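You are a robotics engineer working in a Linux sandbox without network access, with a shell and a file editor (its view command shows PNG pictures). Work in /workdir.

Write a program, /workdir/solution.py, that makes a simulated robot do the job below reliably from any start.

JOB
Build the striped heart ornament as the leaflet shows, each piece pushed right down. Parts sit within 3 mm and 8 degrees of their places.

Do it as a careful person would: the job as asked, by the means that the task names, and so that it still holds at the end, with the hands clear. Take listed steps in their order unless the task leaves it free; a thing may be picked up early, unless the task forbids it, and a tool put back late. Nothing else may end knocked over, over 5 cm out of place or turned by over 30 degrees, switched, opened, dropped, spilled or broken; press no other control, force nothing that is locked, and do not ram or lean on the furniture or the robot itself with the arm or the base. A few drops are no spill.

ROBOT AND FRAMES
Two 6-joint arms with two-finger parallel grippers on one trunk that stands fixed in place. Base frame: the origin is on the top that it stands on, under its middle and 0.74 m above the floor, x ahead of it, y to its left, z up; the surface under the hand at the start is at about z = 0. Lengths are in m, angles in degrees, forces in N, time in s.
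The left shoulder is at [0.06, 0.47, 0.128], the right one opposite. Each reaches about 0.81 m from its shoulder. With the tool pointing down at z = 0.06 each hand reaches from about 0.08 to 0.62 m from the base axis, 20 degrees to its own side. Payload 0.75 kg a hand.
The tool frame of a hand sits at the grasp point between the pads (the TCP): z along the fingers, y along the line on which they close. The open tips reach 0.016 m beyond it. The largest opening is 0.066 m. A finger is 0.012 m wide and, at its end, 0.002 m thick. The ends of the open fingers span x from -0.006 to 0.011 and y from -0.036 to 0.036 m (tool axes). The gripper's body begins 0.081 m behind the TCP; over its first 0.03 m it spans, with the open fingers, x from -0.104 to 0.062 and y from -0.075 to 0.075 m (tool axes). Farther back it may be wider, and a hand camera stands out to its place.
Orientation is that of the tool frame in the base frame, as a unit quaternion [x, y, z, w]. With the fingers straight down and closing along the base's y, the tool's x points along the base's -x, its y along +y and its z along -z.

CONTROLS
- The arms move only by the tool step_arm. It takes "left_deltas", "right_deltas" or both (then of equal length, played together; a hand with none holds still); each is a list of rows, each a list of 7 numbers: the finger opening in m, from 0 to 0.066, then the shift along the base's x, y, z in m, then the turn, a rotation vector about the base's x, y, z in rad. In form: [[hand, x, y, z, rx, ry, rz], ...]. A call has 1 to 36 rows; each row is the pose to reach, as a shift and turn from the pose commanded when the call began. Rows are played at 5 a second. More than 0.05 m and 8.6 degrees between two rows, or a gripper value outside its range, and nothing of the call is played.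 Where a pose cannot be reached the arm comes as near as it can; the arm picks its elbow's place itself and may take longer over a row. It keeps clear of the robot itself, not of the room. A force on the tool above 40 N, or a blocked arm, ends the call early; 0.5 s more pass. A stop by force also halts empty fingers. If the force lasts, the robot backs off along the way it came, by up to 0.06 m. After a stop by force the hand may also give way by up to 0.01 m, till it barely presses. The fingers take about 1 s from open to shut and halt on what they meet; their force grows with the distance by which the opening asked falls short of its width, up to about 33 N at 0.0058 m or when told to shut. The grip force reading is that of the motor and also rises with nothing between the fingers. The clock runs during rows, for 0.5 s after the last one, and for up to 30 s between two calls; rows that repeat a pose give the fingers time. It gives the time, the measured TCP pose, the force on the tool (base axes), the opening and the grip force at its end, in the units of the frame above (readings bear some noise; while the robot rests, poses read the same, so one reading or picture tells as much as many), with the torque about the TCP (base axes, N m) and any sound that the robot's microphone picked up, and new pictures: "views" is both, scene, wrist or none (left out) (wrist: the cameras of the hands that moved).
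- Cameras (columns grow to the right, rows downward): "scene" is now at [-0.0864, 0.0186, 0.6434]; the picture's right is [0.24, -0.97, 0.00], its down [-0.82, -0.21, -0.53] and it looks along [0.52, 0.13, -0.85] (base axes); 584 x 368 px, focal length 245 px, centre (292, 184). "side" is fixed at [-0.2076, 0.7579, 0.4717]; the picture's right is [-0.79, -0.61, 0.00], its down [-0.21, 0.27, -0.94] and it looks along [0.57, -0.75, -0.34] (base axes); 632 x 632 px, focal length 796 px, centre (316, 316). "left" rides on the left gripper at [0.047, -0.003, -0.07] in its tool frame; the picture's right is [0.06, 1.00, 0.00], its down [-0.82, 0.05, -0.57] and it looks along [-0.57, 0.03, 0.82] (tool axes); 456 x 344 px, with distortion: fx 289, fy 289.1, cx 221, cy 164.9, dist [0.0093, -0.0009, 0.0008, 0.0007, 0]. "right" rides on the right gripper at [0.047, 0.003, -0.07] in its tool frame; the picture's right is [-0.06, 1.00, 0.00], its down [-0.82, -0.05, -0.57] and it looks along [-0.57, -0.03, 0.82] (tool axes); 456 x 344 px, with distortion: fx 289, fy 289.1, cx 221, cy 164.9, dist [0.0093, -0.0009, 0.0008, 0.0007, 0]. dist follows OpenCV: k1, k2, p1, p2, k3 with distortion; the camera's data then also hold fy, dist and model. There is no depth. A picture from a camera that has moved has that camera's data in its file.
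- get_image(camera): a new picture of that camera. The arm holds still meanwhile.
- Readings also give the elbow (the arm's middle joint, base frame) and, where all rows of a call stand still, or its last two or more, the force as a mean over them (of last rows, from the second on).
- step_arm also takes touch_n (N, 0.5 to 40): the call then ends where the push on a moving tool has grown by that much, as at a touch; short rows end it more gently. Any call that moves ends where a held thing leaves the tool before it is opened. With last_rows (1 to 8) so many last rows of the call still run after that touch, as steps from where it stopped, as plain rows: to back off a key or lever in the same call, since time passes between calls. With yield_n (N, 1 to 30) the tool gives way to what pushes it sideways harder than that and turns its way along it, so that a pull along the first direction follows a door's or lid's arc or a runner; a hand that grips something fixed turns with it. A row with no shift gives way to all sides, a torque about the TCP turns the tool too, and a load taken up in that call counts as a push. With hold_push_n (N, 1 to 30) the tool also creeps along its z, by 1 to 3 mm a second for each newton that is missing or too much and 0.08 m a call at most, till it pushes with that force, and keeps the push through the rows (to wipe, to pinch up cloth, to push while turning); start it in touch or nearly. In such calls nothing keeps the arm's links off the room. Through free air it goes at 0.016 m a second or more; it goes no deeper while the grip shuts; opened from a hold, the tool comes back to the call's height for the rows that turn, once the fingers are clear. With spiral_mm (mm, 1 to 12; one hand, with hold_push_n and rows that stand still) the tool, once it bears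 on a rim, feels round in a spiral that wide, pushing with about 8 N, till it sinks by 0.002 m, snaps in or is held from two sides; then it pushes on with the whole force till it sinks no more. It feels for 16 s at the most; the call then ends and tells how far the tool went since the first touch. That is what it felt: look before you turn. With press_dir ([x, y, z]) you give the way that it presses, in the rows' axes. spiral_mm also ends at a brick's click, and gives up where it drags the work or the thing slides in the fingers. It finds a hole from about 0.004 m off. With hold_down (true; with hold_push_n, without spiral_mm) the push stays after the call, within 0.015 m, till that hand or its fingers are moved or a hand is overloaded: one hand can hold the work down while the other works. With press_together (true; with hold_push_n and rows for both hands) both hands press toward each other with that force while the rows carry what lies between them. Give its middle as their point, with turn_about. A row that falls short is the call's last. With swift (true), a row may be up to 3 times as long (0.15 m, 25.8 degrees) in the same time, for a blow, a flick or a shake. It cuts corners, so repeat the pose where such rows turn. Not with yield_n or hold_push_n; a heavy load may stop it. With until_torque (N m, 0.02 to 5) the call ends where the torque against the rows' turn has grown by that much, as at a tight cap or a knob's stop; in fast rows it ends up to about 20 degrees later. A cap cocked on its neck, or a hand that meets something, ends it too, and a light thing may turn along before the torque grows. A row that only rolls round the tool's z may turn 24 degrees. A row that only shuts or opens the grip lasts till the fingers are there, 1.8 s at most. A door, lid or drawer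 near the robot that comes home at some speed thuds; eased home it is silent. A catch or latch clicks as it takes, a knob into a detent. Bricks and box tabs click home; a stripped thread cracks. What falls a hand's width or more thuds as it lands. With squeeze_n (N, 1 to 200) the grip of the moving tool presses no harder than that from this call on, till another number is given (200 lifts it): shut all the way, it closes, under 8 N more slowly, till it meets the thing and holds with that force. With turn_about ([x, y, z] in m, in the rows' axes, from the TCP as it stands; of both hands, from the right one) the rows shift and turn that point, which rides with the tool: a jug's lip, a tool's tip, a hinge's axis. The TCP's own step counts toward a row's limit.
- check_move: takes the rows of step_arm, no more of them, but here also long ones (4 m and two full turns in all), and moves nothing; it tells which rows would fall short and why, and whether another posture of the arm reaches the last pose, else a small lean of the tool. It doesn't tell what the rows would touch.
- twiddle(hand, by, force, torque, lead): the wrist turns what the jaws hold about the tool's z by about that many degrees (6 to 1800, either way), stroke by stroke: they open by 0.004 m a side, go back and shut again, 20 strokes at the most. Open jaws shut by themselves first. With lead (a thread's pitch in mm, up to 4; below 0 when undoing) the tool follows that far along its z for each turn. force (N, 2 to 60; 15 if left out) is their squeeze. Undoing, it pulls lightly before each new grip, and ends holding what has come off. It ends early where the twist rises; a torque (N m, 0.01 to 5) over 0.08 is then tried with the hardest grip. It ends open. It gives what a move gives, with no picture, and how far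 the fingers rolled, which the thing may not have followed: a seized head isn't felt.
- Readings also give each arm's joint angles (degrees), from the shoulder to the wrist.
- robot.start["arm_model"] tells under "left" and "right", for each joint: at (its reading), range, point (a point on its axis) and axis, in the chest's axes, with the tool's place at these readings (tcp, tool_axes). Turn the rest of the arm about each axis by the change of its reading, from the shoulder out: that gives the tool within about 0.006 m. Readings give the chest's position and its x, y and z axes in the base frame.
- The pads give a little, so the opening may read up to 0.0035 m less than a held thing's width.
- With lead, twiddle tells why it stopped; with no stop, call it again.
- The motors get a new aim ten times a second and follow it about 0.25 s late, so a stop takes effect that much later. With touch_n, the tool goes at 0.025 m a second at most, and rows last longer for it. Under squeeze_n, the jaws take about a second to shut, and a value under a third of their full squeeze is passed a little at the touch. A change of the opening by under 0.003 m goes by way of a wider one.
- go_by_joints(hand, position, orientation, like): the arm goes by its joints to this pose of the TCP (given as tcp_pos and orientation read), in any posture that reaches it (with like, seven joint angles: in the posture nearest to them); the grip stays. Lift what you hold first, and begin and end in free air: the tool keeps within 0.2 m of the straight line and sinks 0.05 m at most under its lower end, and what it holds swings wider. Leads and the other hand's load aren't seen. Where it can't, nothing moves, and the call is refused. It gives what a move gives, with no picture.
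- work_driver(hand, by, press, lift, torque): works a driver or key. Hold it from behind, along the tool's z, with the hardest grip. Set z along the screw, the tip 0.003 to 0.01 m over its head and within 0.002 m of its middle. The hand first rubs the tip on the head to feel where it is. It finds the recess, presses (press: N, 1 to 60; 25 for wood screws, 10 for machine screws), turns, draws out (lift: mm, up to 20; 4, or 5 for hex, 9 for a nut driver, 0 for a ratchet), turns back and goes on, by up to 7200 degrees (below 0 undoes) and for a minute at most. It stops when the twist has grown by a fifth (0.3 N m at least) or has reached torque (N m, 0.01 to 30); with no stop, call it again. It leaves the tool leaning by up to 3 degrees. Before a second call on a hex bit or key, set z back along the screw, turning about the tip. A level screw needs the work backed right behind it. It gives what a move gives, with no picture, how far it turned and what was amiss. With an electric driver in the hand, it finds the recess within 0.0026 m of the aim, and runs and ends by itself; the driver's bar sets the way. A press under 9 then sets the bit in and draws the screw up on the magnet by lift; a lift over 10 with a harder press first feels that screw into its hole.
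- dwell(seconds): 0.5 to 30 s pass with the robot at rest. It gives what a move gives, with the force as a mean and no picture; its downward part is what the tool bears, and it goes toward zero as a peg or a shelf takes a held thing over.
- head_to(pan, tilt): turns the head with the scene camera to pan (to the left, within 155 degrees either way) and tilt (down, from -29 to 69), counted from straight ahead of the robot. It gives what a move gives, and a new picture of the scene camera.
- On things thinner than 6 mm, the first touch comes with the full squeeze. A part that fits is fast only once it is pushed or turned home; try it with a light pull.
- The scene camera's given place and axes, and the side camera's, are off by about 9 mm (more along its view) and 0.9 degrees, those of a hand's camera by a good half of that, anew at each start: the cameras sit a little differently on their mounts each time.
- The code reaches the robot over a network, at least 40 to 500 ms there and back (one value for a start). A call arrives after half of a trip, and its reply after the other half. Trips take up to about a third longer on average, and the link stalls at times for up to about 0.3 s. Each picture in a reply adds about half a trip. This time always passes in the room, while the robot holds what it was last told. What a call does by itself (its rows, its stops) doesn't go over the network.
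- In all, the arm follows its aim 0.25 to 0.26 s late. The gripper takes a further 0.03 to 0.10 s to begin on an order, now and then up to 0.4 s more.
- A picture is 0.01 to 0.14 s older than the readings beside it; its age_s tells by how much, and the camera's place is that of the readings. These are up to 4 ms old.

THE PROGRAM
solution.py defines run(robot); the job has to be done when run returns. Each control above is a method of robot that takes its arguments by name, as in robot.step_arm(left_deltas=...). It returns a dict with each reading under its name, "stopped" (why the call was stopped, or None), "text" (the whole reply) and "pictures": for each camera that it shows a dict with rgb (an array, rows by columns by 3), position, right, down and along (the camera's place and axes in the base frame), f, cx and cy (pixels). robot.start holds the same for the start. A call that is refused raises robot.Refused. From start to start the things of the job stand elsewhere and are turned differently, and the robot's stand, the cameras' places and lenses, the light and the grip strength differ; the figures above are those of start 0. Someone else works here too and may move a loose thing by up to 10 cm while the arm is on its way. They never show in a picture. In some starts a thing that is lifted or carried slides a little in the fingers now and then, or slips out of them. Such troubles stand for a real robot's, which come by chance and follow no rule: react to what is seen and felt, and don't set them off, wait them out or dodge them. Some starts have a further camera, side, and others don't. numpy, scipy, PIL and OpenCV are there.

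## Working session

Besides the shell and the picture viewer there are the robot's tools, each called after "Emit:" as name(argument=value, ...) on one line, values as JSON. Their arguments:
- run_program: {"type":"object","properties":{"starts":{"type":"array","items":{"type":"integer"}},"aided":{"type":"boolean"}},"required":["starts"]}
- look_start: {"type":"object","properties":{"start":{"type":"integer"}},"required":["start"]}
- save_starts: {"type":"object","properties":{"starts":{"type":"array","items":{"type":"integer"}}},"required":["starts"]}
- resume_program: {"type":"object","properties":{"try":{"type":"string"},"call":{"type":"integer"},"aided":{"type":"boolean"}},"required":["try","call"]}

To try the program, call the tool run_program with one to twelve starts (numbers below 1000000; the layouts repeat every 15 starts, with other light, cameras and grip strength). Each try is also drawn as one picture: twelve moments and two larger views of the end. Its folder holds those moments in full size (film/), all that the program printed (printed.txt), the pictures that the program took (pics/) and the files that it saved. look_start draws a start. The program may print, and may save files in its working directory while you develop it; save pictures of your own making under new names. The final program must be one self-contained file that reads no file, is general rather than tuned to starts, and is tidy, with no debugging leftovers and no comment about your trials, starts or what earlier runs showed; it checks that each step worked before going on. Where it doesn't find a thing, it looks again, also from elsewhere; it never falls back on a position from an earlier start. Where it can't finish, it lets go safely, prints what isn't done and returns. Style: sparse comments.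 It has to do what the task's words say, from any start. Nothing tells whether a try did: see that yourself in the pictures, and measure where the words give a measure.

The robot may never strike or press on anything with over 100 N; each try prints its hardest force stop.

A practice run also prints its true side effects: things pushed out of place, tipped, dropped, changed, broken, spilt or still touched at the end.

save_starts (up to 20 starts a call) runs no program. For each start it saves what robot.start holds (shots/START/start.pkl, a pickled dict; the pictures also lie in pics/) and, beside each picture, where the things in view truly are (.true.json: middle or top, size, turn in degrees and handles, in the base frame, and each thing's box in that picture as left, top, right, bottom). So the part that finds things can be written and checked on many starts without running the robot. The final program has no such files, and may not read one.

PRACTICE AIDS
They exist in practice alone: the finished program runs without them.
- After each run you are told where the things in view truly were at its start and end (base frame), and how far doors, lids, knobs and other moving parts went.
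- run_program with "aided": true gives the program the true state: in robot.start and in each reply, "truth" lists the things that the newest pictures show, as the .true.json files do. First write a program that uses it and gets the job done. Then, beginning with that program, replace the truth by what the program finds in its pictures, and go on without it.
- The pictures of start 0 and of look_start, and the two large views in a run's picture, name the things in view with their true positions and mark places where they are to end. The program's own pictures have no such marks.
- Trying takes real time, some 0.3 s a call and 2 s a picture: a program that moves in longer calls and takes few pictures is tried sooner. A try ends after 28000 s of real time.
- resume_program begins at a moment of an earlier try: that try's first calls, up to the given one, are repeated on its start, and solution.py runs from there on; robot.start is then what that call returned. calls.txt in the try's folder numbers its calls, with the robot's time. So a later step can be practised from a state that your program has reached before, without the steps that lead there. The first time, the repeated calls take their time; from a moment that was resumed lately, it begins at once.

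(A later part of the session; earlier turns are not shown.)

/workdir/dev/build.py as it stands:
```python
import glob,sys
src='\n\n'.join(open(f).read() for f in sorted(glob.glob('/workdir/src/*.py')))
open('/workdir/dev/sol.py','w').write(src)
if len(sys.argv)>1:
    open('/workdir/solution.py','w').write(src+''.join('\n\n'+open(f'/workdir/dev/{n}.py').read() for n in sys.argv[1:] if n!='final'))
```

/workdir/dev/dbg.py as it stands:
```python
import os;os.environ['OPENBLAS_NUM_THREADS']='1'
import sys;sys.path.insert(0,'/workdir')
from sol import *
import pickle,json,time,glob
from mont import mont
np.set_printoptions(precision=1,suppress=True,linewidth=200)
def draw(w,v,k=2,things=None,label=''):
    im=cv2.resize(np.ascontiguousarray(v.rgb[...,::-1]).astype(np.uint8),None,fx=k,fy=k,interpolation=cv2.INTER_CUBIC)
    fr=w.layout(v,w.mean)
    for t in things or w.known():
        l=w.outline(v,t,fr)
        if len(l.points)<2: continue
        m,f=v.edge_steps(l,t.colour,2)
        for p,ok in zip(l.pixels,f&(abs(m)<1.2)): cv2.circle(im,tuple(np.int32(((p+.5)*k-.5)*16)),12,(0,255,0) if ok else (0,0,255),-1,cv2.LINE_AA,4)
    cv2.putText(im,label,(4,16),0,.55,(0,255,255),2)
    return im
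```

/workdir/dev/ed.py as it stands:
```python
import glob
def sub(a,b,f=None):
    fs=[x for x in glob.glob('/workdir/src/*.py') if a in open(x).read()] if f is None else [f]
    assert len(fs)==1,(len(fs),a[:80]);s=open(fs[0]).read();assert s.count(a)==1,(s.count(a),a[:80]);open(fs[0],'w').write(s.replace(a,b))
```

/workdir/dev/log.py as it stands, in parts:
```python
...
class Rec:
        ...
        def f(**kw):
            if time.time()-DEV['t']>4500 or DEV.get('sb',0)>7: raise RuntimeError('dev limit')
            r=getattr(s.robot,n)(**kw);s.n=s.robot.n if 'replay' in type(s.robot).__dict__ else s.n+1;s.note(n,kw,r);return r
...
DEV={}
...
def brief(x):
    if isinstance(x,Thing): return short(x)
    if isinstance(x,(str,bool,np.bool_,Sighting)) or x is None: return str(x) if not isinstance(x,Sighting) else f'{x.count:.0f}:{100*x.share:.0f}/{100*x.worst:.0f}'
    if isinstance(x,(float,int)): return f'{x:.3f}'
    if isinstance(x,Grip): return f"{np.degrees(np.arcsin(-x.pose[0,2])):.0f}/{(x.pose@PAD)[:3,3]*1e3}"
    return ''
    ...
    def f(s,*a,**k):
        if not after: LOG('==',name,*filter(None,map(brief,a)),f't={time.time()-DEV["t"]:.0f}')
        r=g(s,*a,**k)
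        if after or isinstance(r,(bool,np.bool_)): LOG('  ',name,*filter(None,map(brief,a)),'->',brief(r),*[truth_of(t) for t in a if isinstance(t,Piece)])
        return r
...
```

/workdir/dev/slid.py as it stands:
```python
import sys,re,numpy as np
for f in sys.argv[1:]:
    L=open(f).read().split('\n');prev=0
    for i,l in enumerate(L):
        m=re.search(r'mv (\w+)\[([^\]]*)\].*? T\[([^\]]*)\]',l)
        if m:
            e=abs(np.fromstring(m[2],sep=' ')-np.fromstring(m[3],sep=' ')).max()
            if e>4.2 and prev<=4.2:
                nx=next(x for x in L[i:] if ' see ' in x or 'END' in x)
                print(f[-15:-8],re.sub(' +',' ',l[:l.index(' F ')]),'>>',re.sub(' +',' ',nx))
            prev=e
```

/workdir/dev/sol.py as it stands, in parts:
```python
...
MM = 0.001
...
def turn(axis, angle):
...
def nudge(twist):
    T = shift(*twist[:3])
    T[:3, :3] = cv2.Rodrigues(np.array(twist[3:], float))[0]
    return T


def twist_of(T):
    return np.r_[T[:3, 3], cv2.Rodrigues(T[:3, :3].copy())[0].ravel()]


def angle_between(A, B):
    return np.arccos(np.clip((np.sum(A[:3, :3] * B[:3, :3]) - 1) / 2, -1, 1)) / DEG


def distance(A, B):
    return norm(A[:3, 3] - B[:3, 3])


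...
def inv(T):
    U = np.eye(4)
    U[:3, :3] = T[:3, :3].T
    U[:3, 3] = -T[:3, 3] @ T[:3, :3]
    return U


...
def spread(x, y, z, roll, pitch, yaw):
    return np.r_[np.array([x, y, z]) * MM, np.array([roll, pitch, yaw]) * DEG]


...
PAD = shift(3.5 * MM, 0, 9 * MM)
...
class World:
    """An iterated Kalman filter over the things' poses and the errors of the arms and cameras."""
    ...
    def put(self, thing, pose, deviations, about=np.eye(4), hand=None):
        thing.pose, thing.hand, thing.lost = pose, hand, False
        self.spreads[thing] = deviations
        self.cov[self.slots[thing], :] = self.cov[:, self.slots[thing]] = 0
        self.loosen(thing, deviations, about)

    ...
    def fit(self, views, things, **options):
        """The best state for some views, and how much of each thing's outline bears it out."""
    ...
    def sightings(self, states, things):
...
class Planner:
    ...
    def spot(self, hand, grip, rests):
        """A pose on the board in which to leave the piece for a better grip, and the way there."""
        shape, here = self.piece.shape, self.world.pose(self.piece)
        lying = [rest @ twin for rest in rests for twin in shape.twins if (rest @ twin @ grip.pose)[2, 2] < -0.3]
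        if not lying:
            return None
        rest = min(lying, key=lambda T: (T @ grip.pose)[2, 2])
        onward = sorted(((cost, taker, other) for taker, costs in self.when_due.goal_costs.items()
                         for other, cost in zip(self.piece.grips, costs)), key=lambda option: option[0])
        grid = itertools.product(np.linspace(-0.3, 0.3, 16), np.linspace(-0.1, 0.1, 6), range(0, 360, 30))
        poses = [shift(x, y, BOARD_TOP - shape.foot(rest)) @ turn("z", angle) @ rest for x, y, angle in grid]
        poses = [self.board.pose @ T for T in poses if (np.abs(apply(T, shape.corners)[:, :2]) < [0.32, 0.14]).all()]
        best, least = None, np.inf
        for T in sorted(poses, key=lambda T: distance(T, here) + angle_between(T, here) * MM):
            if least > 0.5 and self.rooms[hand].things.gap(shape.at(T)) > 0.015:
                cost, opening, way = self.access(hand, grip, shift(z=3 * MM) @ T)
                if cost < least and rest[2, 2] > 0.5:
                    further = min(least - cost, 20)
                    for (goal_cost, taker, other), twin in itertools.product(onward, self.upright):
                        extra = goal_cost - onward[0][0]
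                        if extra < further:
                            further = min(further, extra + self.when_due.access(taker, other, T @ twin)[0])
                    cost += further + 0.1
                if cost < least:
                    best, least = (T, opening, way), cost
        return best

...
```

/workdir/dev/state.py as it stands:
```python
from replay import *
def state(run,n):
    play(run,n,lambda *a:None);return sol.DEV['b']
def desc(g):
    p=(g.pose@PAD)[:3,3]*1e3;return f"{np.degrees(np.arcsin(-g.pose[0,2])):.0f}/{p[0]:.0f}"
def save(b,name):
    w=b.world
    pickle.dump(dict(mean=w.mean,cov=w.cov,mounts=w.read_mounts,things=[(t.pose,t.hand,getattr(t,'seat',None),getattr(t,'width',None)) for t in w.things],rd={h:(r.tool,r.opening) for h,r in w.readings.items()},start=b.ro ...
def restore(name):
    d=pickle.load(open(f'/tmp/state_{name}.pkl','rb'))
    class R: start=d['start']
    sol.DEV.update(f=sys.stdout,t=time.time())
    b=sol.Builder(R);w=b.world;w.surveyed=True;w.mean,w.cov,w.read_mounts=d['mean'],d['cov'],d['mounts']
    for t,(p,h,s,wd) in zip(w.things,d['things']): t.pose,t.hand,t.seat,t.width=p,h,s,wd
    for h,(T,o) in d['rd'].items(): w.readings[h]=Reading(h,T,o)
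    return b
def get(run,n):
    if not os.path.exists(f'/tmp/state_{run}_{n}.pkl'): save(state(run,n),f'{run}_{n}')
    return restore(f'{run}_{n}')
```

```bash
cd /workdir/dev; cat > e.py <<'E'
from ed import *
sub("""        for T in sorted(poses, key=lambda T: distance(T, here) + angle_between(T, here) * MM):
            if least > 0.5 and self""","""        for tried, T in enumerate(sorted(poses, key=lambda T: distance(T, here) + angle_between(T, here) * MM)):
            if least > 0.5 + tried / 150 and self""")
E
python3 e.py; python3 build.py; for r in ../runs/017*; do echo $r $(grep -c "== enter" $r/log.txt) $(grep END $r/log.txt); grep "SETBACK\|withdraw\|push_down\|back_out\|  !" $r/log.txt | cut -c1-120; done; sort -k2 -n /tmp/mon.txt | tail -1; python3 slid.py ../runs/017*/log.txt | cut -c1-160 | head -40; time (seq 30 59 | timeout 560 xargs -P2 -n1 python3 trand.py m | sort -n)
```

```text
../runs/017_start31 9 397 END t=1449 cpu=134
74 == back_out left t=487
../runs/017_start43 13 457 END t=1708 cpu=165
69 == withdraw do t=482
86 == withdraw do t=521
101 == withdraw do t=558
115 == withdraw do t=592
../runs/017_start53 9 372 END t=1395 cpu=126
51 == back_out left t=421
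../runs/017_start62 9 389 END t=1593 cpu=135
124 SETBACK the purple slat is not where it was
124 == back_out right t=661
../runs/017_start64 9 357 END t=1487 cpu=121
../runs/017_start66 9 383 END t=1558 cpu=137
360 == push_down r1 t=1475
../runs/017_start69 2 341 END t=1424 cpu=243
49 == withdraw do t=428
323 == withdraw sp t=1370
../runs/017_start71 11 388 END t=1415 cpu=135
44 == withdraw do t=413
61 == withdraw do t=449
83 == back_out left t=495
90 SETBACK the spool is not where it was
90 == back_out left t=514
02:59:16 2517 7.89 17
start62 377 mv r2[ -1.3 42.4 213.7] lean[-3.9 2.9] yaw3.0 T[ 4 41 214] t3 y1 >> 377 see r r2104:100/100 | r2[ -3.3 42.7 213.5] lean[-4.3 3.1] yaw3.6 T[ 4 41 214
start66 84 mv sp[ 2. 0.7 172. ] lean[0. 0.3] yaw0.3 T[ -4 1 170] t5 y22 >> 96 see l sp87:10/7 | sp[ 5. 0.1 58.6] lean[-1.2 0.2] yaw-0.4 T[-1 0 58] t0 y22
start66 190 mv wh[ 53.4 -118.4 132.4] lean[-0.6 -0.3] yaw-88.8 T[ 53 -119 124] t1 y-89 >> 190 see r wh125:99/99 | wh[ 53.6 -119. 123.1] lean[-0.6 -0.3] yaw-89.0
start69 274 mv sp[137.8 22.5 41. ] lean[ 2.3 -1.1] yaw-30.3 T[138 22 46] t0 y32 >> 275 see l sp115:100/100 | sp[145.5 18.6 142.5] lean[-1.6 0.9] yaw-30.3 T[144 
start71 42 mv do[ 0.5 0.4 130.3] lean[0.1 0. ] yaw0.4 T[ 0 1 126] t13 y-89 >> 42 see l do54:89/85 | do[ 0.5 0.5 130.3] lean[ 0.1 -0. ] yaw0.3 T[ 0 1 126] t13 y-
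30 do:l50 sp:r25>r50 pu:r40 bl:l30 wh:r40 te:NOPICK pi:r30 fi:r40g3 se:l30 54
31 [EARLY se 9] do:l50 sp:l50 pu:r40 bl:l20 wh:r30 te:l30 pi:r30 fi:l30 se:l30 12
32 do:l50 sp:r50 pu:r40 bl:l30 wh:r30 te:l30 pi:r30 fi:r30 se:l30 6
33 do:l50 sp:l50 pu:r40 bl:l30 wh:r30 te:l20 pi:r40 fi:r30 se:l30 16
34 do:l50 sp:l52 pu:r40 bl:l30 wh:r30 te:l30 pi:r30 fi:r-15>r30 se:l30 8
35 do:l50 sp:l52 pu:r40 bl:l10 wh:r30 te:l30 pi:r40 fi:l30 se:l30 6
36 do:l50 sp:l50 pu:r-15>r40 bl:l30 wh:l40>r30 te:l30 pi:r30 fi:r30 se:l30 10
37 do:l50 sp:r25>r50 pu:NOPICK bl:l30 wh:r30 te:l30 pi:r30 fi:l30 se:r30 37
38 do:l50 sp:l-0>l50 pu:l-15>r40 bl:l30 wh:r30 te:l30 pi:r30 fi:l30 se:l30 46
39 do:l50 sp:l50 pu:l-15>r40 bl:l30 wh:r30 te:l30 pi:r30 fi:l30 se:r-45>r40 9
40 do:r50 sp:r25>r50 pu:r-15>r40 bl:l30 _wh:NOPICK te:l30 pi:r20 fi:l30 se:l40 101
41 do:l50 sp:l50 pu:r30>r40 bl:l40 wh:r30 te:l20 pi:r30 fi:l30 se:l30 10
42 do:l50 sp:l50 _pu:NOPICK bl:l30 wh:r30 te:l20 pi:r30 fi:r30 se:r30 32
43 [EARLY se 3] do:l50 sp:l-0>r50 pu:r40 bl:l20 wh:l40>r30 te:l20 pi:r30 fi:l30 se:l30 33
44 do:l50 sp:r50 pu:r40 bl:l30 wh:r20 te:l20 pi:r30 fi:l40 se:l40g7 5
45 do:l50 sp:r25>r50 pu:r10>r40 bl:l30 wh:r30>r30 te:l20 pi:r30 fi:l30 se:r30 46
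46 [EARLY se 9] do:l50 sp:r50 pu:r40 bl:l20 wh:r30 te:l30 pi:r20 fi:l20 se:l30 7
47 do:l50 sp:r52 pu:r30 bl:l30 wh:r20 te:l30 pi:r30 fi:l30 se:r40 6
48 [EARLY fi 1] do:l50 sp:r50 pu:r40 bl:l20 wh:r30 te:l20 pi:r30 fi:r30 se:l30 14
49 do:l50 sp:r50 pu:r30c9 bl:l30 wh:r20 te:l30 pi:r30 fi:r30 se:l30 5
50 do:l50 sp:l50 pu:r-15>r40 bl:l20 wh:r30 te:l20 pi:r30 fi:l30 se:l30 5
51 do:l50 sp:l50 pu:r40 bl:l30 wh:r40 te:l30 pi:r30 fi:l30 se:r30 5
52 do:l50 sp:r-0>l50 pu:NOPICK bl:l-15g6>l30 wh:r30 te:l30 pi:r30 fi:l30 se:r40 34
53 do:l50 sp:l-0>l50 pu:r30>r40 bl:l30 wh:r20 te:l20 pi:r30 fi:l30g3 se:l30 42
54 do:l50 sp:r50 pu:r-15>r40 bl:l30 wh:r30 te:l40 pi:r30 fi:r30 se:l30 7
55 do:r50 sp:r52 pu:r30 bl:l30 _wh:NOPICK te:l30 pi:r30 fi:l30 se:r30 53
56 do:l50 sp:l50 pu:r40 bl:l30 wh:r30 te:l20 pi:r30 fi:l30 se:l30 5
57 do:l50 sp:r50 _pu:NOPICK bl:l30 wh:r30 te:l30 pi:r30 fi:r30 se:r40 26
58 [EARLY fi 3] do:l50 sp:r52 pu:r40 bl:l10>l30 wh:r30 te:l20 pi:r30 fi:l30 se:l30 8
59 do:l50 sp:r48c9 pu:r40 bl:l30 wh:r30 te:l30 pi:r30 fi:l40 se:l30 8
real	5m42.968s
user	11m6.580s
sys	0m10.764s
```

```bash
cd /workdir/runs; awk '$1>=32 && $1<=135' 017_start43/log.txt | grep -v "see l" | sed 's/ yaw[-0-9.]*//; s/ w 0.01.*//; s/  */ /g' | cut -c1-110
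```

```text
32 mv r2[ 2. 153.3 133.1] lean[ 0.2 -0.5] T[ 2 152 136] t0 y35 F [ 2. -2. -5.] w 0.0215
32 == set_down r2 0.042 t=380
33 mv r2[ 60. 140.4 147.8] lean[-0.7 1.3] T[ 59 140 148] t3 y30 F [-9. 9. -2.] w 0.0215
34 mv r2[ 60.9 142.5 61.1] lean[-0.5 0.6] T[ 60 142 61] t2 y30 F [1. 0. 3.] w 0.0215
35 mv r2[ 59.9 142.8 36.3] lean[ 0.4 -0.5] T[ 59 143 36] t0 y30 F [-3. 4. 2.] w 0.0215
36 mv r2[ 59.9 142.4 33.6] lean[ 0.5 -0.4] T[ 59 142 34] t0 y30 F [-1. 4. 2.] w 0.0215
37 mv r2[ 59.9 142. 30.8] lean[ 0.6 -0.5] T[ 59 142 31] t0 y30 F [-2. 4. 2.] w 0.0215
38 mv r2[ 59.9 142. 29. ] lean[ 0.7 -0.6] T[ 59 142 29] t0 y31 F [-4. 6. 3.] w 0.0215
39 mv r2[ 60. 141.9 28.7] lean[ 0.6 -0.6] T[ 59 142 29] t0 y31 F [-4. 3. 8.] w 0.0215
40 mv r2[ 60.1 142. 28.5] lean[ 0.6 -0.6] T[ 59 142 29] t0 y31 F [-1. 1. 4.] w 0.0215
40 press r2 0.017 0.003 -> True r2[ 60.2 141.9 28.5] lean[ 0.4 -0.7] T[ 59 142 29] t0 y31
40 == let_go r2 0.042 t=403
42 == review do t=407
44 == grasp do left 50/[-2. 0. 0.] 0.032 t=413
51 mv do[-55.5 147.9 115.9] lean[ 0.8 -1.1] T[-57 147 116] t1 y0 F [ 2. -1. -6.]
52 mv do[-52.2 144.7 199.3] lean[-0.6 -0.3] T[-53 144 198] t2 y0 F [ 1. -1. -5.]
52 == insert do t=433
53 mv do[-33.9 35.6 155.9] lean[ 2.5 -3.4] T[-34 36 153] t4 y1 F [ 0. -8. -1.]
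55 mv do[ -1.7 2.6 162.7] lean[-0.2 0.4] T[ -2 3 161] t0 y0 F [-2. 9. 0.]
55 == enter do t=446
56 mv do[ -0.7 -2.7 148.6] lean[-0.2 0.8] T[ 0 -2 147] t1 y0 F [-1. -1. 2.]
57 mv do[ -0.1 -1.5 134.2] lean[ 0.2 -0.1] T[ 0 -1 133] t0 y1 F [-0. 2. 1.]
58 mv do[ -0.4 -0.1 129.5] lean[ 0.2 -0.3] T[ 0 0 128] t0 y1 F [-1. 2. 2.]
59 mv do[ 0.2 -0.1 126.3] lean[ 0.2 -0.5] T[ 0 0 125] t0 y1 F [-0. 2. 2.]
60 choose do -> 102:98/97 do[ 0.1 -0. 126.3] lean[ 0. -0.6] T[ 0 0 125] t0 y1
61 mv do[ 1.3 -0.2 126.9] lean[-0.6 -0.2] T[ 1 0 126] t1 y1 F [-0. -1. 3.]
62 mv do[ 0.8 0.2 126.1] lean[-0.2 -0.2] T[ 1 1 125] t0 y1 F [-1. 0. 2.]
63 mv do[ -0.8 0.7 122.2] lean[ 0.5 -0.1] T[ -1 1 121] t0 y1 F [-0. -2. 2.]
64 mv do[ -0.6 0.6 121.9] lean[ 0.4 -0.1] T[ -1 1 121] t0 y1 F [-1. 1. 1.]
65 mv do[ 0.4 0.1 123.2] lean[-0.1 0.2] T[ 1 0 122] t0 y1 F [-1. 3. 2.]
66 mv do[ 0.9 -0.3 121.8] lean[-0.2 0.2] T[ 1 0 121] t0 y1 F [-2. 2. 3.]
67 mv do[ 0.9 -1. 121.7] lean[-0.5 0.1] T[ 1 -1 120] t0 y1 F [-1. 1. 6.]
68 mv do[ 1.5 -1.9 121.3] lean[-0.7 0.2] T[ 2 -1 120] t1 y0 F [-2. 1. 8.]
69 mv do[ 1.6 -1.9 121.2] lean[-0.7 0.1] T[ 2 -1 120] t1 y0 F [-0. 2. 3.]
69 press do 0.115 0.007 -> True do[ 1.4 -1.7 121.3] lean[-0.6 -0.3] T[ 2 -1 120] t1 y0
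69 enter do -> False do[ 1.4 -1.7 121.3] lean[-0.6 -0.3] T[ 2 -1 120] t1 y0
69 == withdraw do t=482
70 mv do[ -1.3 0.7 145.7] lean[ 0.4 -1.9] T[ 0 0 145] t2 y0 F [ 2. -2. -6.]
73 mv do[ 1.6 -1. 159.8] lean[-0.1 0.6] T[ 2 -1 158] t1 y0 F [ 2. -11. -1.]
73 == enter do t=490
74 mv do[ 1. 0.9 153.3] lean[0.1 1. ] T[ 1 1 152] t1 y1 F [-0. -4. 2.]
75 mv do[ -0.4 1.3 137.9] lean[-0.3 0.5] T[ 0 1 136] t1 y0 F [0. 2. 2.]
76 mv do[ -0.8 -0.3 130.8] lean[-0.3 0.4] T[ -1 0 129] t1 y0 F [ 0. -1. 4.]
77 mv do[ -1.3 0.8 128.1] lean[-0.4 0.3] T[ -1 1 127] t1 y0 F [0. 0. 4.]
78 mv do[ -0. 0.7 126.4] lean[-1.1 0.4] T[ 0 1 125] t1 y0 F [-0. -0. 3.]
79 mv do[ -1.5 0.5 124.3] lean[-0.7 0.4] T[ -1 1 123] t1 y0 F [0. 2. 2.]
80 mv do[ -1.8 0.6 122.8] lean[-0.6 0.3] T[ -1 1 122] t1 y0 F [-1. 4. 1.]
81 mv do[ -1.5 0.4 121.8] lean[-0.7 0.2] T[ -1 1 120] t1 y0 F [-1. 7. 1.]
82 mv do[ -1. -0.2 123. ] lean[-1.2 0.8] T[ 0 0 122] t1 y0 F [-0. 1. 2.]
83 mv do[ -0.4 0.4 121.8] lean[-1.2 0.8] T[ 0 1 121] t1 y1 F [-1. -0. 2.]
84 mv do[ -0.9 -0.5 121.4] lean[-1.6 0.5] T[ -1 0 120] t1 y0 F [-2. 1. 6.]
85 mv do[ -0.7 -0.8 121.2] lean[-1.7 0.5] T[ -1 -1 120] t1 y0 F [-2. 1. 8.]
86 mv do[ -1.3 -0.1 120.2] lean[-1.3 0.2] T[ -1 0 119] t1 y0 F [-2. 4. 1.]
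86 press do 0.115 0.007 -> True do[ -1.4 -0.1 120. ] lean[-1.2 -0.2] T[ -1 0 119] t1 y0
86 enter do -> False do[ -1.4 -0.1 120. ] lean[-1.2 -0.2] T[ -1 0 119] t1 y0
86 == withdraw do t=521
87 mv do[ -3.3 -0.2 146.8] lean[-0.5 -1.7] T[ -2 -1 146] t1 y0 F [ 0. -4. -5.]
90 mv do[ -0.5 1. 157.1] lean[ 0. -0.2] T[ 0 1 156] t0 y0 F [ 0. -2. -5.]
90 == enter do t=530
91 mv do[ -0.7 0.8 153.7] lean[0. 1.4] T[ 0 1 152] t1 y0 F [ 1. -4. 1.]
92 mv do[ 0.3 -0.3 140.6] lean[-0.2 0.6] T[ 1 0 139] t1 y0 F [-0. -1. 3.]
93 mv do[ 0.2 2.3 131.1] lean[-0.2 0.2] T[ 0 2 130] t0 y0 F [-1. -1. 4.]
94 mv do[ -0.3 2.2 125.3] lean[ 0.1 -0.3] T[ 0 2 124] t0 y0 F [-1. 5. 2.]
95 mv do[ -0.3 2. 123.7] lean[ 0.1 -0. ] T[ 0 2 122] t0 y0 F [-0. 5. 0.]
96 mv do[ -0.1 1.7 123.6] lean[ 0.1 -0. ] T[ 0 2 122] t0 y0 F [-2. 6. 0.]
97 mv do[ 0.1 0.8 122.1] lean[0. 0.1] T[ 0 1 121] t0 y0 F [-2. 4. 2.]
98 mv do[ 0.5 0.2 121.5] lean[-0.1 0.6] T[ 1 0 120] t1 y0 F [-1. 1. 3.]
99 mv do[ 0.6 -0.6 121.1] lean[-0.3 0.4] T[ 1 0 120] t0 y0 F [-2. 1. 6.]
100 mv do[ 1.2 -1.4 121.1] lean[-0.7 0.4] T[ 1 -1 120] t1 y0 F [-1. 3. 7.]
101 mv do[ 0.7 -0.5 120. ] lean[-0.3 0.2] T[ 1 -1 119] t1 y0 F [-1. 4. -0.]
101 press do 0.115 0.007 -> True do[ 0.6 -0.7 120. ] lean[-0. -0.6] T[ 1 -1 119] t1 y0
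101 enter do -> False do[ 0.6 -0.7 120. ] lean[-0. -0.6] T[ 1 -1 119] t1 y0
101 == withdraw do t=558
102 mv do[ -1.6 -0.6 150.1] lean[ 0.4 -1.8] T[ 0 -1 149] t1 y0 F [ 1. -1. -6.]
105 mv do[ 0.2 -1.2 157.2] lean[0.4 0.1] T[ 1 -1 155] t0 y0 F [ 1. -7. -3.]
105 == enter do t=566
106 mv do[ 0.9 0.2 150.6] lean[-0.2 1. ] T[ 1 0 149] t1 y0 F [-0. -6. 1.]
107 mv do[ 1.3 0.6 142.3] lean[-0.4 1.1] T[ 2 1 141] t1 y0 F [ 0. -1. 3.]
108 mv do[ -0.1 2.3 130.8] lean[-0. 1.] T[ 0 2 129] t1 y0 F [-1. -1. 2.]
109 mv do[ -0.4 0.8 127.8] lean[-0.1 1.4] T[ 0 1 126] t1 y0 F [-1. 1. 2.]
110 mv do[ -0.2 0.4 125.8] lean[-0.2 1.4] T[ 0 0 124] t2 y0 F [-0. -0. 3.]
111 mv do[ -0. 0.6 122.6] lean[-0.2 1.4] T[ 0 1 122] t1 y0 F [-1. -1. 3.]
112 mv do[ 0.2 0.6 121.3] lean[-0.2 1.2] T[ 0 1 120] t1 y0 F [-2. 3. 3.]
113 mv do[ 0.2 -0.3 121.2] lean[-0.6 1. ] T[ 1 0 120] t0 y0 F [-2. 3. 6.]
114 mv do[ 1. -1.2 120.9] lean[-1. 1.1] T[ 1 -1 120] t1 y0 F [-2. 1. 10.]
115 mv do[ 1.3 0. 119.8] lean[-0.4 1.2] T[ 1 0 119] t1 y0 F [-1. 5. -0.]
115 press do 0.115 0.007 -> True do[ 0.9 -0.2 120.1] lean[-0.4 0.2] T[ 1 0 119] t1 y0
115 enter do -> False do[ 0.9 -0.2 120.1] lean[-0.4 0.2] T[ 1 0 119] t1 y0
115 == withdraw do t=592
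116 mv do[ -3.1 0.2 144.3] lean[ 0.4 -1.2] T[ -1 0 144] t1 y0 F [ 2. -3. -5.]
119 mv do[ -0.7 -0.6 156.3] lean[0.2 0.1] T[ 0 0 155] t1 y0 F [ 1. -5. -4.]
119 == enter do t=600
120 mv do[ 0.3 -0.3 153.1] lean[-0.3 0.7] T[ 1 0 152] t1 y0 F [ 1. -7. 1.]
121 mv do[ 0.4 0.3 143.9] lean[-0.4 0.9] T[ 1 0 143] t1 y0 F [-2. 0. 3.]
122 mv do[ -0.3 1.7 129.6] lean[0.2 0.6] T[ 0 2 128] t1 y0 F [ 0. -2. 2.]
123 mv do[ -0.7 1.7 128.4] lean[0.2 0.7] T[ 0 2 127] t1 y0 F [-0. 1. 2.]
124 mv do[ -1.2 1.1 125.5] lean[0.3 0.8] T[ -1 1 124] t1 y0 F [-0. -0. 3.]
125 mv do[ -1.5 1.2 122.4] lean[0.4 0.8] T[ -1 1 121] t1 y0 F [-1. -1. 3.]
126 mv do[ -0.8 1.5 121.6] lean[0.2 1. ] T[ 0 1 120] t1 y0 F [0. 3. 4.]
127 mv do[ -0.3 1.4 118.2] lean[0.2 1.1] T[ 0 2 117] t1 y0 F [ 0. -1. 3.]
128 mv do[ -0.3 1.3 115.2] lean[0.3 1. ] T[ 0 1 114] t1 y0 F [ 1. -0. 3.]
129 mv do[ -0.2 1.6 112.8] lean[0.3 1.4] T[ 0 2 112] t2 y1 F [ 1. -3. 5.]
129 press do 0.115 0.007 -> False do[ -0.2 1.6 112.8] lean[0.3 1.4] T[ 0 2 112] t2 y1
130 enter do -> True do[ -0.2 1.9 112.7] lean[0.2 1.4] T[ 0 2 112] t2 y1
130 == slide_home do t=625
131 mv do[ -0.5 0.4 101.7] lean[-0.1 -0. ] T[ 0 0 100] t0 y0 F [ 1. -2. 4.]
132 mv do[ -0.8 -0.3 100.6] lean[-0.3 -0.2] T[ 0 0 99] t0 y-1 F [-0. -2. 6.]
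133 mv do[ -0.6 -0.6 100.6] lean[-0.5 -0.1] T[ 0 -1 99] t0 y-1 F [-2. -0. 8.]
134 mv do[ 0.3 -1.3 100.4] lean[-1. -0.1] T[ 1 -1 99] t1 y-1 F [-2. 6. 11.]
135 mv do[ 0.4 -1.2 100.4] lean[-1. -0.4] T[ 1 -1 99] t1 y-1 F [-1. 1. 5.]
135 press do 0.087 -> True do[ 0.4 -1.4 100.4] lean[-1. -0.8] T[ 1 -1 99] t1 y-1
135 slide_home do -> True do[ 0.4 -1.4 100.4] lean[-1. -0.8] T[ 1 -1 99] t1 y-1
135 == release do t=641
135 == let_go do 0.032 t=641
```

```bash
cd /workdir/runs; awk '$1>=38 && $1<=80' 017_start71/log.txt | sed 's/ yaw[-0-9.]*//; s/ w 0.01.*//; s/  */ /g' | cut -c1-110
```

```text
38 see ls do57:86/84 | do[-37.1 33.3 150.6] lean[-0.3 -0.9] T[-38 34 147] t13 y-90
39 mv do[ -0.1 -0.7 161.7] lean[-0.2 0.8] T[ -1 -1 158] t13 y-90 F [-3. 10. -2.]
39 see l do56:88/86 | do[ -0.1 -1.2 161.7] lean[-0.2 1. ] T[ -1 -1 158] t13 y-90
39 == enter do t=402
40 mv do[ 1.1 -2.5 147.5] lean[0.2 0.5] T[ 0 -2 144] t13 y-90 F [ 0. -1. 4.]
40 see l do56:89/87 | do[ 0.8 -2.6 147.5] lean[0.1 0.5] T[ 0 -2 144] t13 y-90
41 mv do[ 0.6 -0.3 136.2] lean[ 0.1 -0. ] T[ 0 1 132] t13 y-89 F [-1. -1. 4.]
41 see l do57:86/82 | do[ 0.6 -0.4 136.2] lean[ 0. -0.] T[ 0 1 132] t13 y-89
42 mv do[ 0.5 0.4 130.3] lean[0.1 0. ] T[ 0 1 126] t13 y-89 F [-0. -1. 3.]
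42 see l do54:89/85 | do[ 0.5 0.5 130.3] lean[ 0.1 -0. ] T[ 0 1 126] t13 y-89
43 mv do[ 0.3 0.5 127.5] lean[ 0.1 -0. ] T[ 0 1 123] t13 y-89 F [-0. -1. 3.]
43 see l do54:80/69 | do[ 0.4 0.3 127.5] lean[0.1 0. ] T[ 0 1 123] t13 y-89
44 choose do -> 64:97/95 do[ 0.8 0.5 125.1] lean[13.6 -0.7] T[ 0 1 123] t13 y-89
44 enter do -> False do[ 0.8 0.5 125.1] lean[13.6 -0.7] T[ 0 1 123] t13 y-89
44 == withdraw do t=413
45 mv do[ 0.8 1.8 142.9] lean[13.9 -2.6] T[ 0 3 142] t14 y-89 F [ 2. -2. -6.]
47 see ls do64:97/95 | do[ 1. 2.4 143.4] lean[14.1 -2.5] T[ 0 3 142] t14 y-89
47 == insert do t=418
48 mv do[-33.1 33.9 163.5] lean[0.1 0.5] T[-34 35 162] t1 y-90 F [ 1. -11. 0.]
49 see ls do79:100/100 | do[-33.2 34. 163.4] lean[-0.1 0.6] T[-34 35 162] t1 y-90
50 mv do[ -3.7 2.2 162.8] lean[-0.6 0.8] T[ -5 3 161] t2 y-90 F [-2. 9. -2.]
50 see l do63:100/100 | do[ -3.6 2. 162.6] lean[-0.5 0.8] T[ -5 3 161] t2 y-90
50 == enter do t=426
51 mv do[ -0.2 0.2 143.7] lean[ 0.2 -0.1] T[ -1 1 142] t1 y-89 F [-2. 6. 1.]
51 see l do63:100/100 | do[ -0.1 0.2 143.7] lean[ 0.2 -0.1] T[ -1 1 142] t1 y-89
52 mv do[ 0. -3.1 139.2] lean[0.2 0.5] T[ -1 -3 138] t1 y-90 F [ 0. -0. 3.]
52 see l do63:100/100 | do[ 0.1 -3.1 139.1] lean[0.2 0.5] T[ -1 -3 138] t1 y-90
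53 mv do[ 0.6 -0.7 129.7] lean[ 0.3 -0.3] T[ 0 0 128] t0 y-90 F [-1. 0. 2.]
53 see l do63:100/100 | do[ 0.5 -0.8 129.7] lean[ 0.2 -0.3] T[ 0 0 128] t0 y-90
54 mv do[ 0.7 -0.4 128.4] lean[ 0.2 -0.2] T[ 0 0 127] t0 y-89 F [ 0. -0. 3.]
54 see l do63:100/100 | do[ 0.7 -0.5 128.5] lean[ 0.2 -0.2] T[ 0 0 127] t0 y-89
55 mv do[ 0.6 0.6 125.6] lean[ 0.2 -0.4] T[ 0 1 124] t1 y-89 F [-1. -2. 3.]
55 see l do63:100/100 | do[ 0.7 0.8 125.6] lean[ 0.1 -0.4] T[ 0 1 124] t1 y-89
56 mv do[ 0.5 1.1 124.1] lean[ 0.1 -0.6] T[ 0 1 123] t1 y-89 F [-1. 3. 2.]
56 see l do63:100/100 | do[ 0.7 1.1 124. ] lean[ 0.1 -0.5] T[ 0 1 123] t1 y-89
57 mv do[ 0.9 -0.2 123. ] lean[ 0.1 -0.1] T[ 0 0 122] t1 y-89 F [-0. -0. 2.]
57 see l do63:100/100 | do[ 0.7 -0.2 123. ] lean[ 0.1 -0. ] T[ 0 0 122] t1 y-89
58 mv do[ 0.7 -1. 122. ] lean[0. 0.3] T[ 0 -1 121] t1 y-89 F [ 0. -1. 4.]
59 mv do[ 0.9 -1.2 121.4] lean[-0.2 0.1] T[ 0 -1 120] t1 y-90 F [-1. -0. 7.]
60 mv do[ 1.5 -1.7 121.5] lean[-0.5 0.2] T[ 1 -1 120] t0 y-90 F [-2. 0. 10.]
61 mv do[ 0.7 -0.8 120.6] lean[-0.2 0.1] T[ 0 0 119] t0 y-90 F [0. 2. 0.]
61 see l do64:72/38 | do[ 1. -0.9 120.6] lean[-0.1 -0. ] T[ 0 0 119] t0 y-90
61 press do 0.115 0.007 -> True do[ 1. -0.9 120.6] lean[-0.1 -0. ] T[ 0 0 119] t0 y-90
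61 enter do -> False do[ 1. -0.9 120.6] lean[-0.1 -0. ] T[ 0 0 119] t0 y-90
61 == withdraw do t=449
62 mv do[ -0.3 -1.7 147.9] lean[ 0.6 -1.6] T[ -1 0 146] t1 y-90 F [ 1. -2. -5.]
64 see ls do75:99/97 | do[ -0.2 -0.6 147.9] lean[ 0.8 -1. ] T[ -1 0 147] t1 y-90
65 mv do[ -0.3 0.2 156.8] lean[ 0.2 -0.2] T[ -1 0 155] t0 y-90 F [ 2. -5. -3.]
65 see l do64:100/100 | do[ -0.4 0.1 156.8] lean[ 0.3 -0.2] T[ -1 0 155] t0 y-90
65 == enter do t=456
66 mv do[ -0.5 0. 151. ] lean[-0.1 0.7] T[ -1 0 149] t1 y-90 F [ 2. -9. 0.]
66 see l do64:100/100 | do[ -0.6 -0. 150.8] lean[-0.1 0.7] T[ -1 0 149] t1 y-90
67 mv do[ -1.2 -0.6 144.4] lean[-0.1 1.4] T[ -1 0 143] t2 y-90 F [-0. -1. 4.]
67 see l do64:100/100 | do[ -1.1 -0.5 144.6] lean[-0.2 1.4] T[ -1 0 143] t2 y-90
68 mv do[ -0.1 1.1 129.2] lean[-0.6 0.5] T[ 0 1 128] t1 y-90 F [0. 2. 2.]
68 see l do64:100/100 | do[ 0.1 1.1 129.1] lean[-0.6 0.5] T[ 0 1 128] t1 y-90
69 mv do[ 0.2 1.2 127.6] lean[-0.6 0.4] T[ 0 2 126] t1 y-90 F [-1. 2. 2.]
69 see l do64:98/98 | do[ 0.1 1.4 127.5] lean[-0.6 0.3] T[ 0 2 126] t1 y-90
70 mv do[ -0.4 0.3 125.5] lean[-0.3 0.5] T[ -1 0 124] t1 y89 F [-0. -3. 2.]
70 see l do64:100/100 | do[ -0.6 0.1 125.7] lean[-0.4 0.6] T[ -1 0 124] t1 y89
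71 mv do[ -0.7 0.2 125.2] lean[-0.4 0.5] T[ -1 0 124] t1 y89 F [ 1. -3. 2.]
71 see l do64:100/100 | do[ -0.6 0.2 125.2] lean[-0.5 0.5] T[ -1 0 124] t1 y89
72 mv do[ -1.2 0.8 122.2] lean[-0.3 0.7] T[ -2 1 121] t1 y-90 F [0. 3. 1.]
73 mv do[ -0.9 1.1 120.7] lean[-0.4 0.8] T[ -1 1 120] t1 y-90 F [ 0. -2. 3.]
74 mv do[ -0.9 1.1 118.4] lean[-0.4 0.8] T[ -1 1 117] t1 y-90 F [ 0. -1. 4.]
75 mv do[ -1.2 1.3 114.8] lean[-0.5 0.8] T[ -1 1 113] t1 y-90 F [ 0. -2. 4.]
75 press do 0.115 0.007 -> False do[ -1.2 1.3 114.8] lean[-0.5 0.8] T[ -1 1 113] t1 y-90
76 see l do65:88/42 | do[ -0.8 1.3 114.6] lean[-0.5 0.9] T[ -1 1 113] t1 y-90
76 enter do -> True do[ -0.8 1.3 114.6] lean[-0.5 0.9] T[ -1 1 113] t1 y-90
76 == slide_home do t=479
77 mv do[ -0.3 0.3 104. ] lean[-0.3 0.1] T[ -1 1 102] t1 y-90 F [-1. 3. 3.]
78 mv do[ -0.1 0.1 101.1] lean[-0.2 -0.1] T[ -1 0 100] t0 y-90 F [-1. 2. 4.]
79 mv do[ 0. -0.4 101.1] lean[-0.2 -0.1] T[ 0 0 99] t0 y-90 F [-1. 4. 6.]
80 mv do[ 0.5 -1.1 100.9] lean[-0.5 0. ] T[ 0 -1 99] t0 y-90 F [-2. 2. 10.]
```

```bash
cd /workdir/runs; for k in do sp pu bl wh te pi r1 r2; do echo $k $(cat 01[3-7]*/log.txt | grep -c "enter $k -> True") $(cat 01[3-7]*/log.txt | grep -c "enter $k -> False") $(cat 01[3-7]*/log.txt | grep -c "slide_home $k -> False"); done; awk '$1>=33 && $1<=38' 017_start71/log.txt | sed 's/ yaw[-0-9.]*//; s/  */ /g' | cut -c1-110;  awk '$1>=76 && $1<=100' 017_start66/log.txt | sed 's/ yaw[-0-9.]*//; s/  */ /g' | cut -c1-110
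```

```text
do 17 8 1
sp 14 3 0
pu 14 0 0
bl 14 0 0
wh 14 0 0
te 14 0 0
pi 14 2 0
r1 14 0 0
r2 13 1 0
34 mv do[-34.7 38.6 159.4] lean[-0.5 -1.6] T[-33 37 158] t3 y-89 F [-2. 7. -0.] w 0.0109
35 see ls do87:67/43 | do[-34.7 38.6 159.3] lean[-0.7 -1.6] T[-33 37 158] t3 y-89
36 choose do -> 57:88/85 do[-32.9 36.8 162.4] lean[-15.7 0.1] T[-33 37 158] t3 y-89
36 == insert do t=394
37 mv do[-37.2 33.3 150.6] lean[-0.1 -1. ] T[-38 34 147] t13 y-90 F [-2. 2. -2.] w 0.0109
38 see ls do57:86/84 | do[-37.1 33.3 150.6] lean[-0.3 -0.9] T[-38 34 147] t13 y-90
76 mv sp[ 0. -1.5 200.6] lean[0.9 2.3] T[ -1 -1 199] t2 y3 F [ 1. -7. 2.] w 0.0306
76 see l sp148:94/90 | sp[ 0.1 -1.4 200.6] lean[0.9 2.2] T[ -1 -1 199] t2 y3
77 mv sp[ 0.9 -0.2 200.1] lean[0.6 2. ] T[ 0 0 199] t2 y3 F [ 0. -5. 2.] w 0.0306
77 see l sp148:92/90 | sp[ 0.9 -0.3 200.1] lean[0.5 2. ] T[ 0 0 199] t2 y3
78 mv sp[ 0.8 0.9 198.9] lean[0.5 1.8] T[ 0 1 197] t2 y3 F [ 1. -4. 2.] w 0.0306
79 mv sp[ 0.9 1.7 195.5] lean[0.4 1.8] T[ 0 2 194] t2 y3 F [-0. -3. 2.] w 0.0306
80 mv sp[ 1. 1.3 194.5] lean[0.4 1.9] T[ 0 2 193] t2 y3 F [-0. -4. 2.] w 0.0306
81 mv sp[ 0.7 1.7 192.3] lean[0.4 2. ] T[ 0 2 191] t2 y3 F [-1. -3. 5.] w 0.0306
82 mv sp[ 0.8 1.3 190.4] lean[0.3 2.2] T[ 0 2 189] t2 y3 F [ 0. -1. 3.] w 0.0306
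82 press sp 0.190 0.007 -> False sp[ 0.8 1.3 190.4] lean[0.3 2.2] T[ 0 2 189] t2 y3
83 see l sp145:92/89 | sp[ 0.9 1.3 190.2] lean[0.2 2.2] T[ 0 2 189] t2 y3
83 enter sp -> True sp[ 0.9 1.3 190.2] lean[0.2 2.2] T[ 0 2 189] t2 y3
83 == slide_home sp t=533
84 mv sp[ 2. 0.7 172. ] lean[0. 0.3] T[ -4 1 170] t5 y22 F [0. 1. 3.] w 0.0285
85 mv sp[ 1.4 1.8 152. ] lean[ 0. -0.1] T[ -5 2 150] t3 y22 F [ 1. -1. 4.] w 0.0285
86 mv sp[ 1.7 1. 131.6] lean[-0.2 -0.4] T[ -5 1 130] t4 y22 F [ 2. -2. 3.] w 0.0285
87 mv sp[ 1.1 0.5 113. ] lean[-0.1 0.2] T[ -5 1 112] t4 y22 F [ 1. -1. 4.] w 0.0285
88 mv sp[ 1.7 -0.2 94.7] lean[-0.3 0.3] T[-4 0 93] t4 y22 F [ 3. -2. 4.] w 0.0285
89 mv sp[ 2.9 0.5 74.4] lean[-0. 0.1] T[-3 0 73] t4 y23 F [ 3. -0. 5.] w 0.0285
90 mv sp[ 3.3 0.7 65.1] lean[-0.3 0.1] T[-3 1 64] t4 y23 F [ 5. -2. 6.] w 0.0285
91 mv sp[ 3.2 1. 62.8] lean[-0.4 0.2] T[-3 1 62] t4 y22 F [ 7. -4. 6.] w 0.0285
92 mv sp[ 3.2 1. 60. ] lean[-0.5 0.2] T[-2 1 59] t4 y22 F [ 5. -3. 8.] w 0.0285
93 mv sp[ 3.6 0.9 59.6] lean[-0.7 0.2] T[-1 1 59] t3 y22 F [ 5. -3. 8.] w 0.0285
94 mv sp[ 4.5 0.6 59. ] lean[-1.1 0.1] T[-1 0 58] t1 y22 F [ 5. 0. 12.] w 0.0285
95 mv sp[ 4.7 0.5 58.7] lean[-1.2 0.2] T[-1 0 58] t0 y22 F [ 3. 4. 16.] w 0.0285
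96 mv sp[ 4.6 0.5 58.7] lean[-1.2 0.1] T[-1 0 58] t0 y22 F [5. 2. 7.] w 0.0285
96 see l sp87:10/7 | sp[ 5. 0.1 58.6] lean[-1.2 0.2] T[-1 0 58] t0 y22
96 press sp 0.046 -> True sp[ 5. 0.1 58.6] lean[-1.2 0.2] T[-1 0 58] t0 y22
96 slide_home sp -> True sp[ 5. 0.1 58.6] lean[-1.2 0.2] T[-1 0 58] t0 y22
96 == release sp t=576
96 == let_go sp 0.052 t=576
100 see ls sp121:96/93 pu131:95/94 | sp[-0.2 -0.1 58. ] lean[-0.3 -0.1] T[-1 0 58] t0 y22 pu[ -54. -263.4 20.6
100 == review pu t=586
```

```bash
cd /workdir/dev; K=2 python3 replay.py 017_start71 35 36; tail -7 log.txt | cut -c1-150
```

```text
CRASH
   pu[ -70.9 -223.8   20.6] lean[ 0.1 -0. ] yaw-49.6 T[ -71 -223   21] t0 y-50 
   bl[128.5 271.8  20.6] lean[ 0.1 -0.1] yaw-1.0 T[128 271  21] t0 y-1 
   wh[ 154.8 -287.7   20.1] lean[ 0.1 -0. ] yaw-7.6 T[ 154 -287   21] t0 y-8 
   te[-74.3 315.2  20.9] lean[ 0.1 -0.1] yaw82.1 T[-74 314  21] t0 y82 
   pi[122.4 -96.1  20.3] lean[0.1 0. ] yaw-2.3 T[122 -96  21] t0 y-2 
   r1[-130.    95.2   26.7] lean[-9.9  0.1] yaw82.2 T[-129   95   26] t9 y82 
   r2[-74.3 241.8  29.4] lean[ 0.  -0.1] yaw62.2 T[-74 241  29] t0 y62
```

View /workdir/v/m.png

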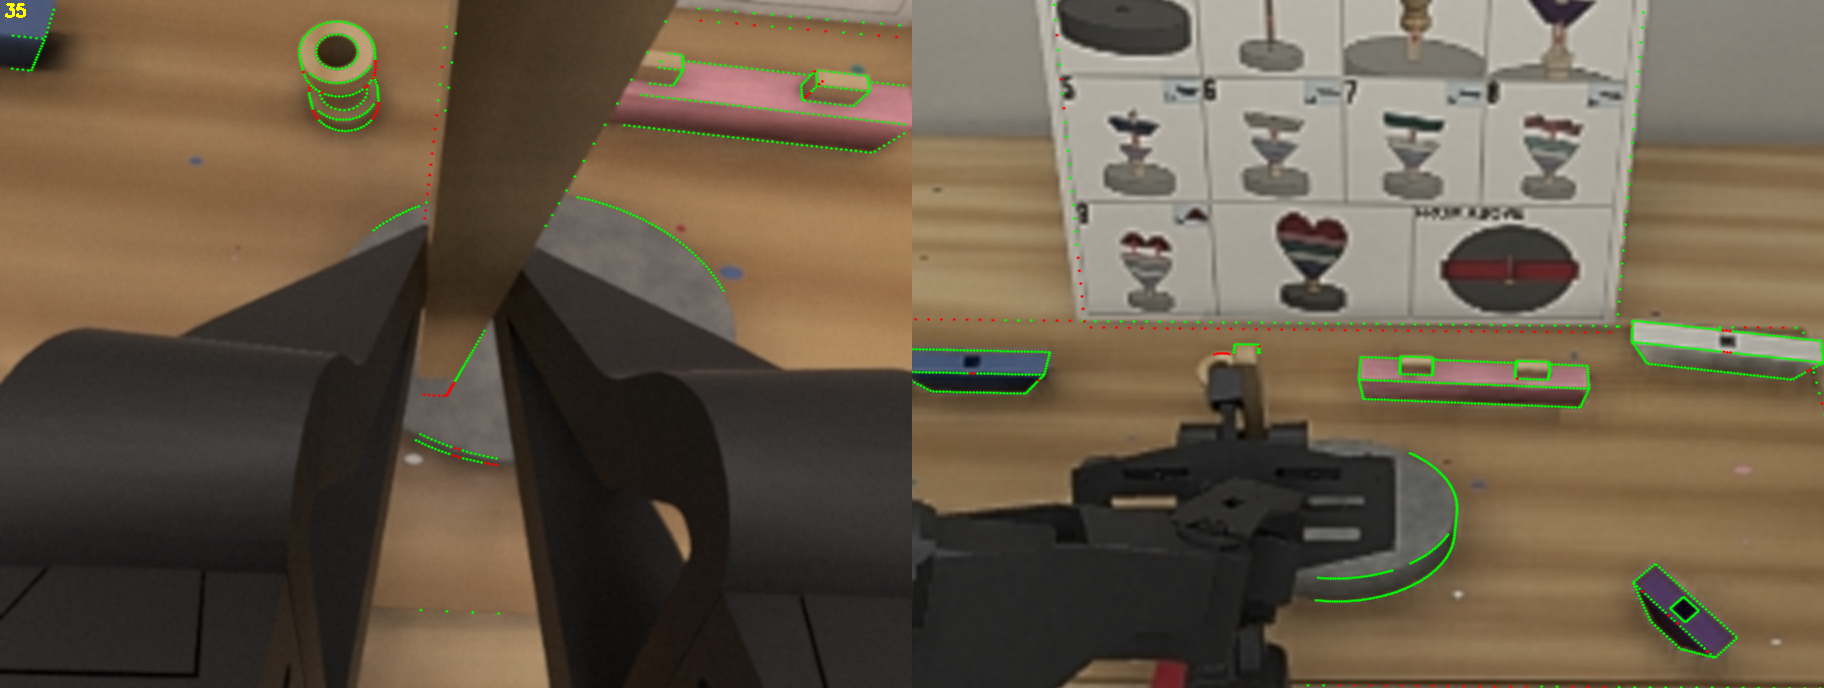

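```bash
cd /workdir/dev; grep -A12 CRASH log.txt | tail -6 | cut -c1-150; cat > e.py <<'E'
from state import *
g=World.choose
def ch(w,views,thing,poses,dev,about=np.eye(4),favour=0):
    if thing.hand:
        p0,c0=thing.pose,w.cov.copy();print('call',sol.DEV['r'].n,[v.camera for v in views])
        for pose in [p0]+[PAD@turn('y',a)@inv(PAD)@p0 for a in (-8,-4,4,8)]+list(poses):
            for reach in (5,30):
                w.put(thing,pose,dev,about,thing.hand);f=w.fit(views,[thing],reach=reach);q=thing.pose@nudge(f.states[views[0]][w.slots[thing]])
                d=lambda T:twist_of(inv(PAD)@T@inv(p0)@PAD)/spread(1,1,1,1,1,1)
                print(d(pose),reach,d(q),sol.brief(f.sightings[thing]))
        thing.pose,w.cov=p0,c0
    return g(w,views,thing,poses,dev,about,favour)
World.choose=ch
b=state('017_start71',37)
E
python3 e.py
```

```text
                                                                               ~~~~^^^
  File "/workdir/dev/replay.py", line 51, in go
    if n>=len(s.L) or n>s.stop: raise Done(n)
                                ^^^^^^^^^^^^^
Done: 37

call 36 ['left', 'scene']
[-0. -0. -0.  0.  0.  0.] 5 [-0.  -0.  -0.   0.1  0.  -0.1] 87:70/48
[-0. -0. -0.  0.  0.  0.] 30 [ 1.1  1.   1.2 -1.1  2.1 -0.6] 83:82/65
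[-0. -0. -0.  0. -8.  0.] 5 [-0.1 -1.  -0.3  1.1 -8.6  1.3] 116:28/24
[-0. -0. -0.  0. -8.  0.] 30 [-0.1 -0.9 -0.2  1.1 -8.6  1.2] 116:27/22
[-0. -0.  0.  0. -4.  0.] 5 [-0.5 -0.5 -0.6  0.7 -2.1  0.8] 97:60/41
[-0. -0.  0.  0. -4.  0.] 30 [-0.4 -0.4 -0.5  0.7 -2.4  1. ] 98:57/39
[-0. -0. -0. -0.  4.  0.] 5 [ 0.   0.7  0.  -0.7  4.  -0.5] 76:61/52
[-0. -0. -0. -0.  4.  0.] 30 [ 0.1  0.7  0.1 -0.6  3.8 -0.6] 79:63/55
[-0. -0.  0. -0.  8.  0.] 5 [ 0.1  1.1  0.1 -0.6  8.1 -0.6] 84:38/28
[-0. -0.  0. -0.  8.  0.] 30 [ 0.4  1.6  0.4 -1.5  8.1 -1. ] 74:38/21
[-0. -0. -0.  0.  0.  0.] 5 [-0.  -0.  -0.   0.1  0.  -0.1] 87:70/48
[-0. -0. -0.  0.  0.  0.] 30 [ 1.1  1.   1.2 -1.1  2.1 -0.6] 83:82/65
[ 4.2 -0.  -1.4 -0.  15.   0. ] 5 [ 4.3  1.9 -1.3 -1.4 15.2 -1.3] 57:88/85
[ 4.2 -0.  -1.4 -0.  15.   0. ] 30 [ 4.2  1.8 -1.3 -1.3 15.2 -1.3] 57:88/85
[-4.9 -0.   1.4 -0.   6.   0. ] 5 [-4.8 -0.3  1.5 -0.   6.   0.3] 96:31/25
[-4.9 -0.   1.4 -0.   6.   0. ] 30 [-4.8 -0.5  1.4 -0.1  6.1 -0.1] 95:37/35
replay ended at 38
```

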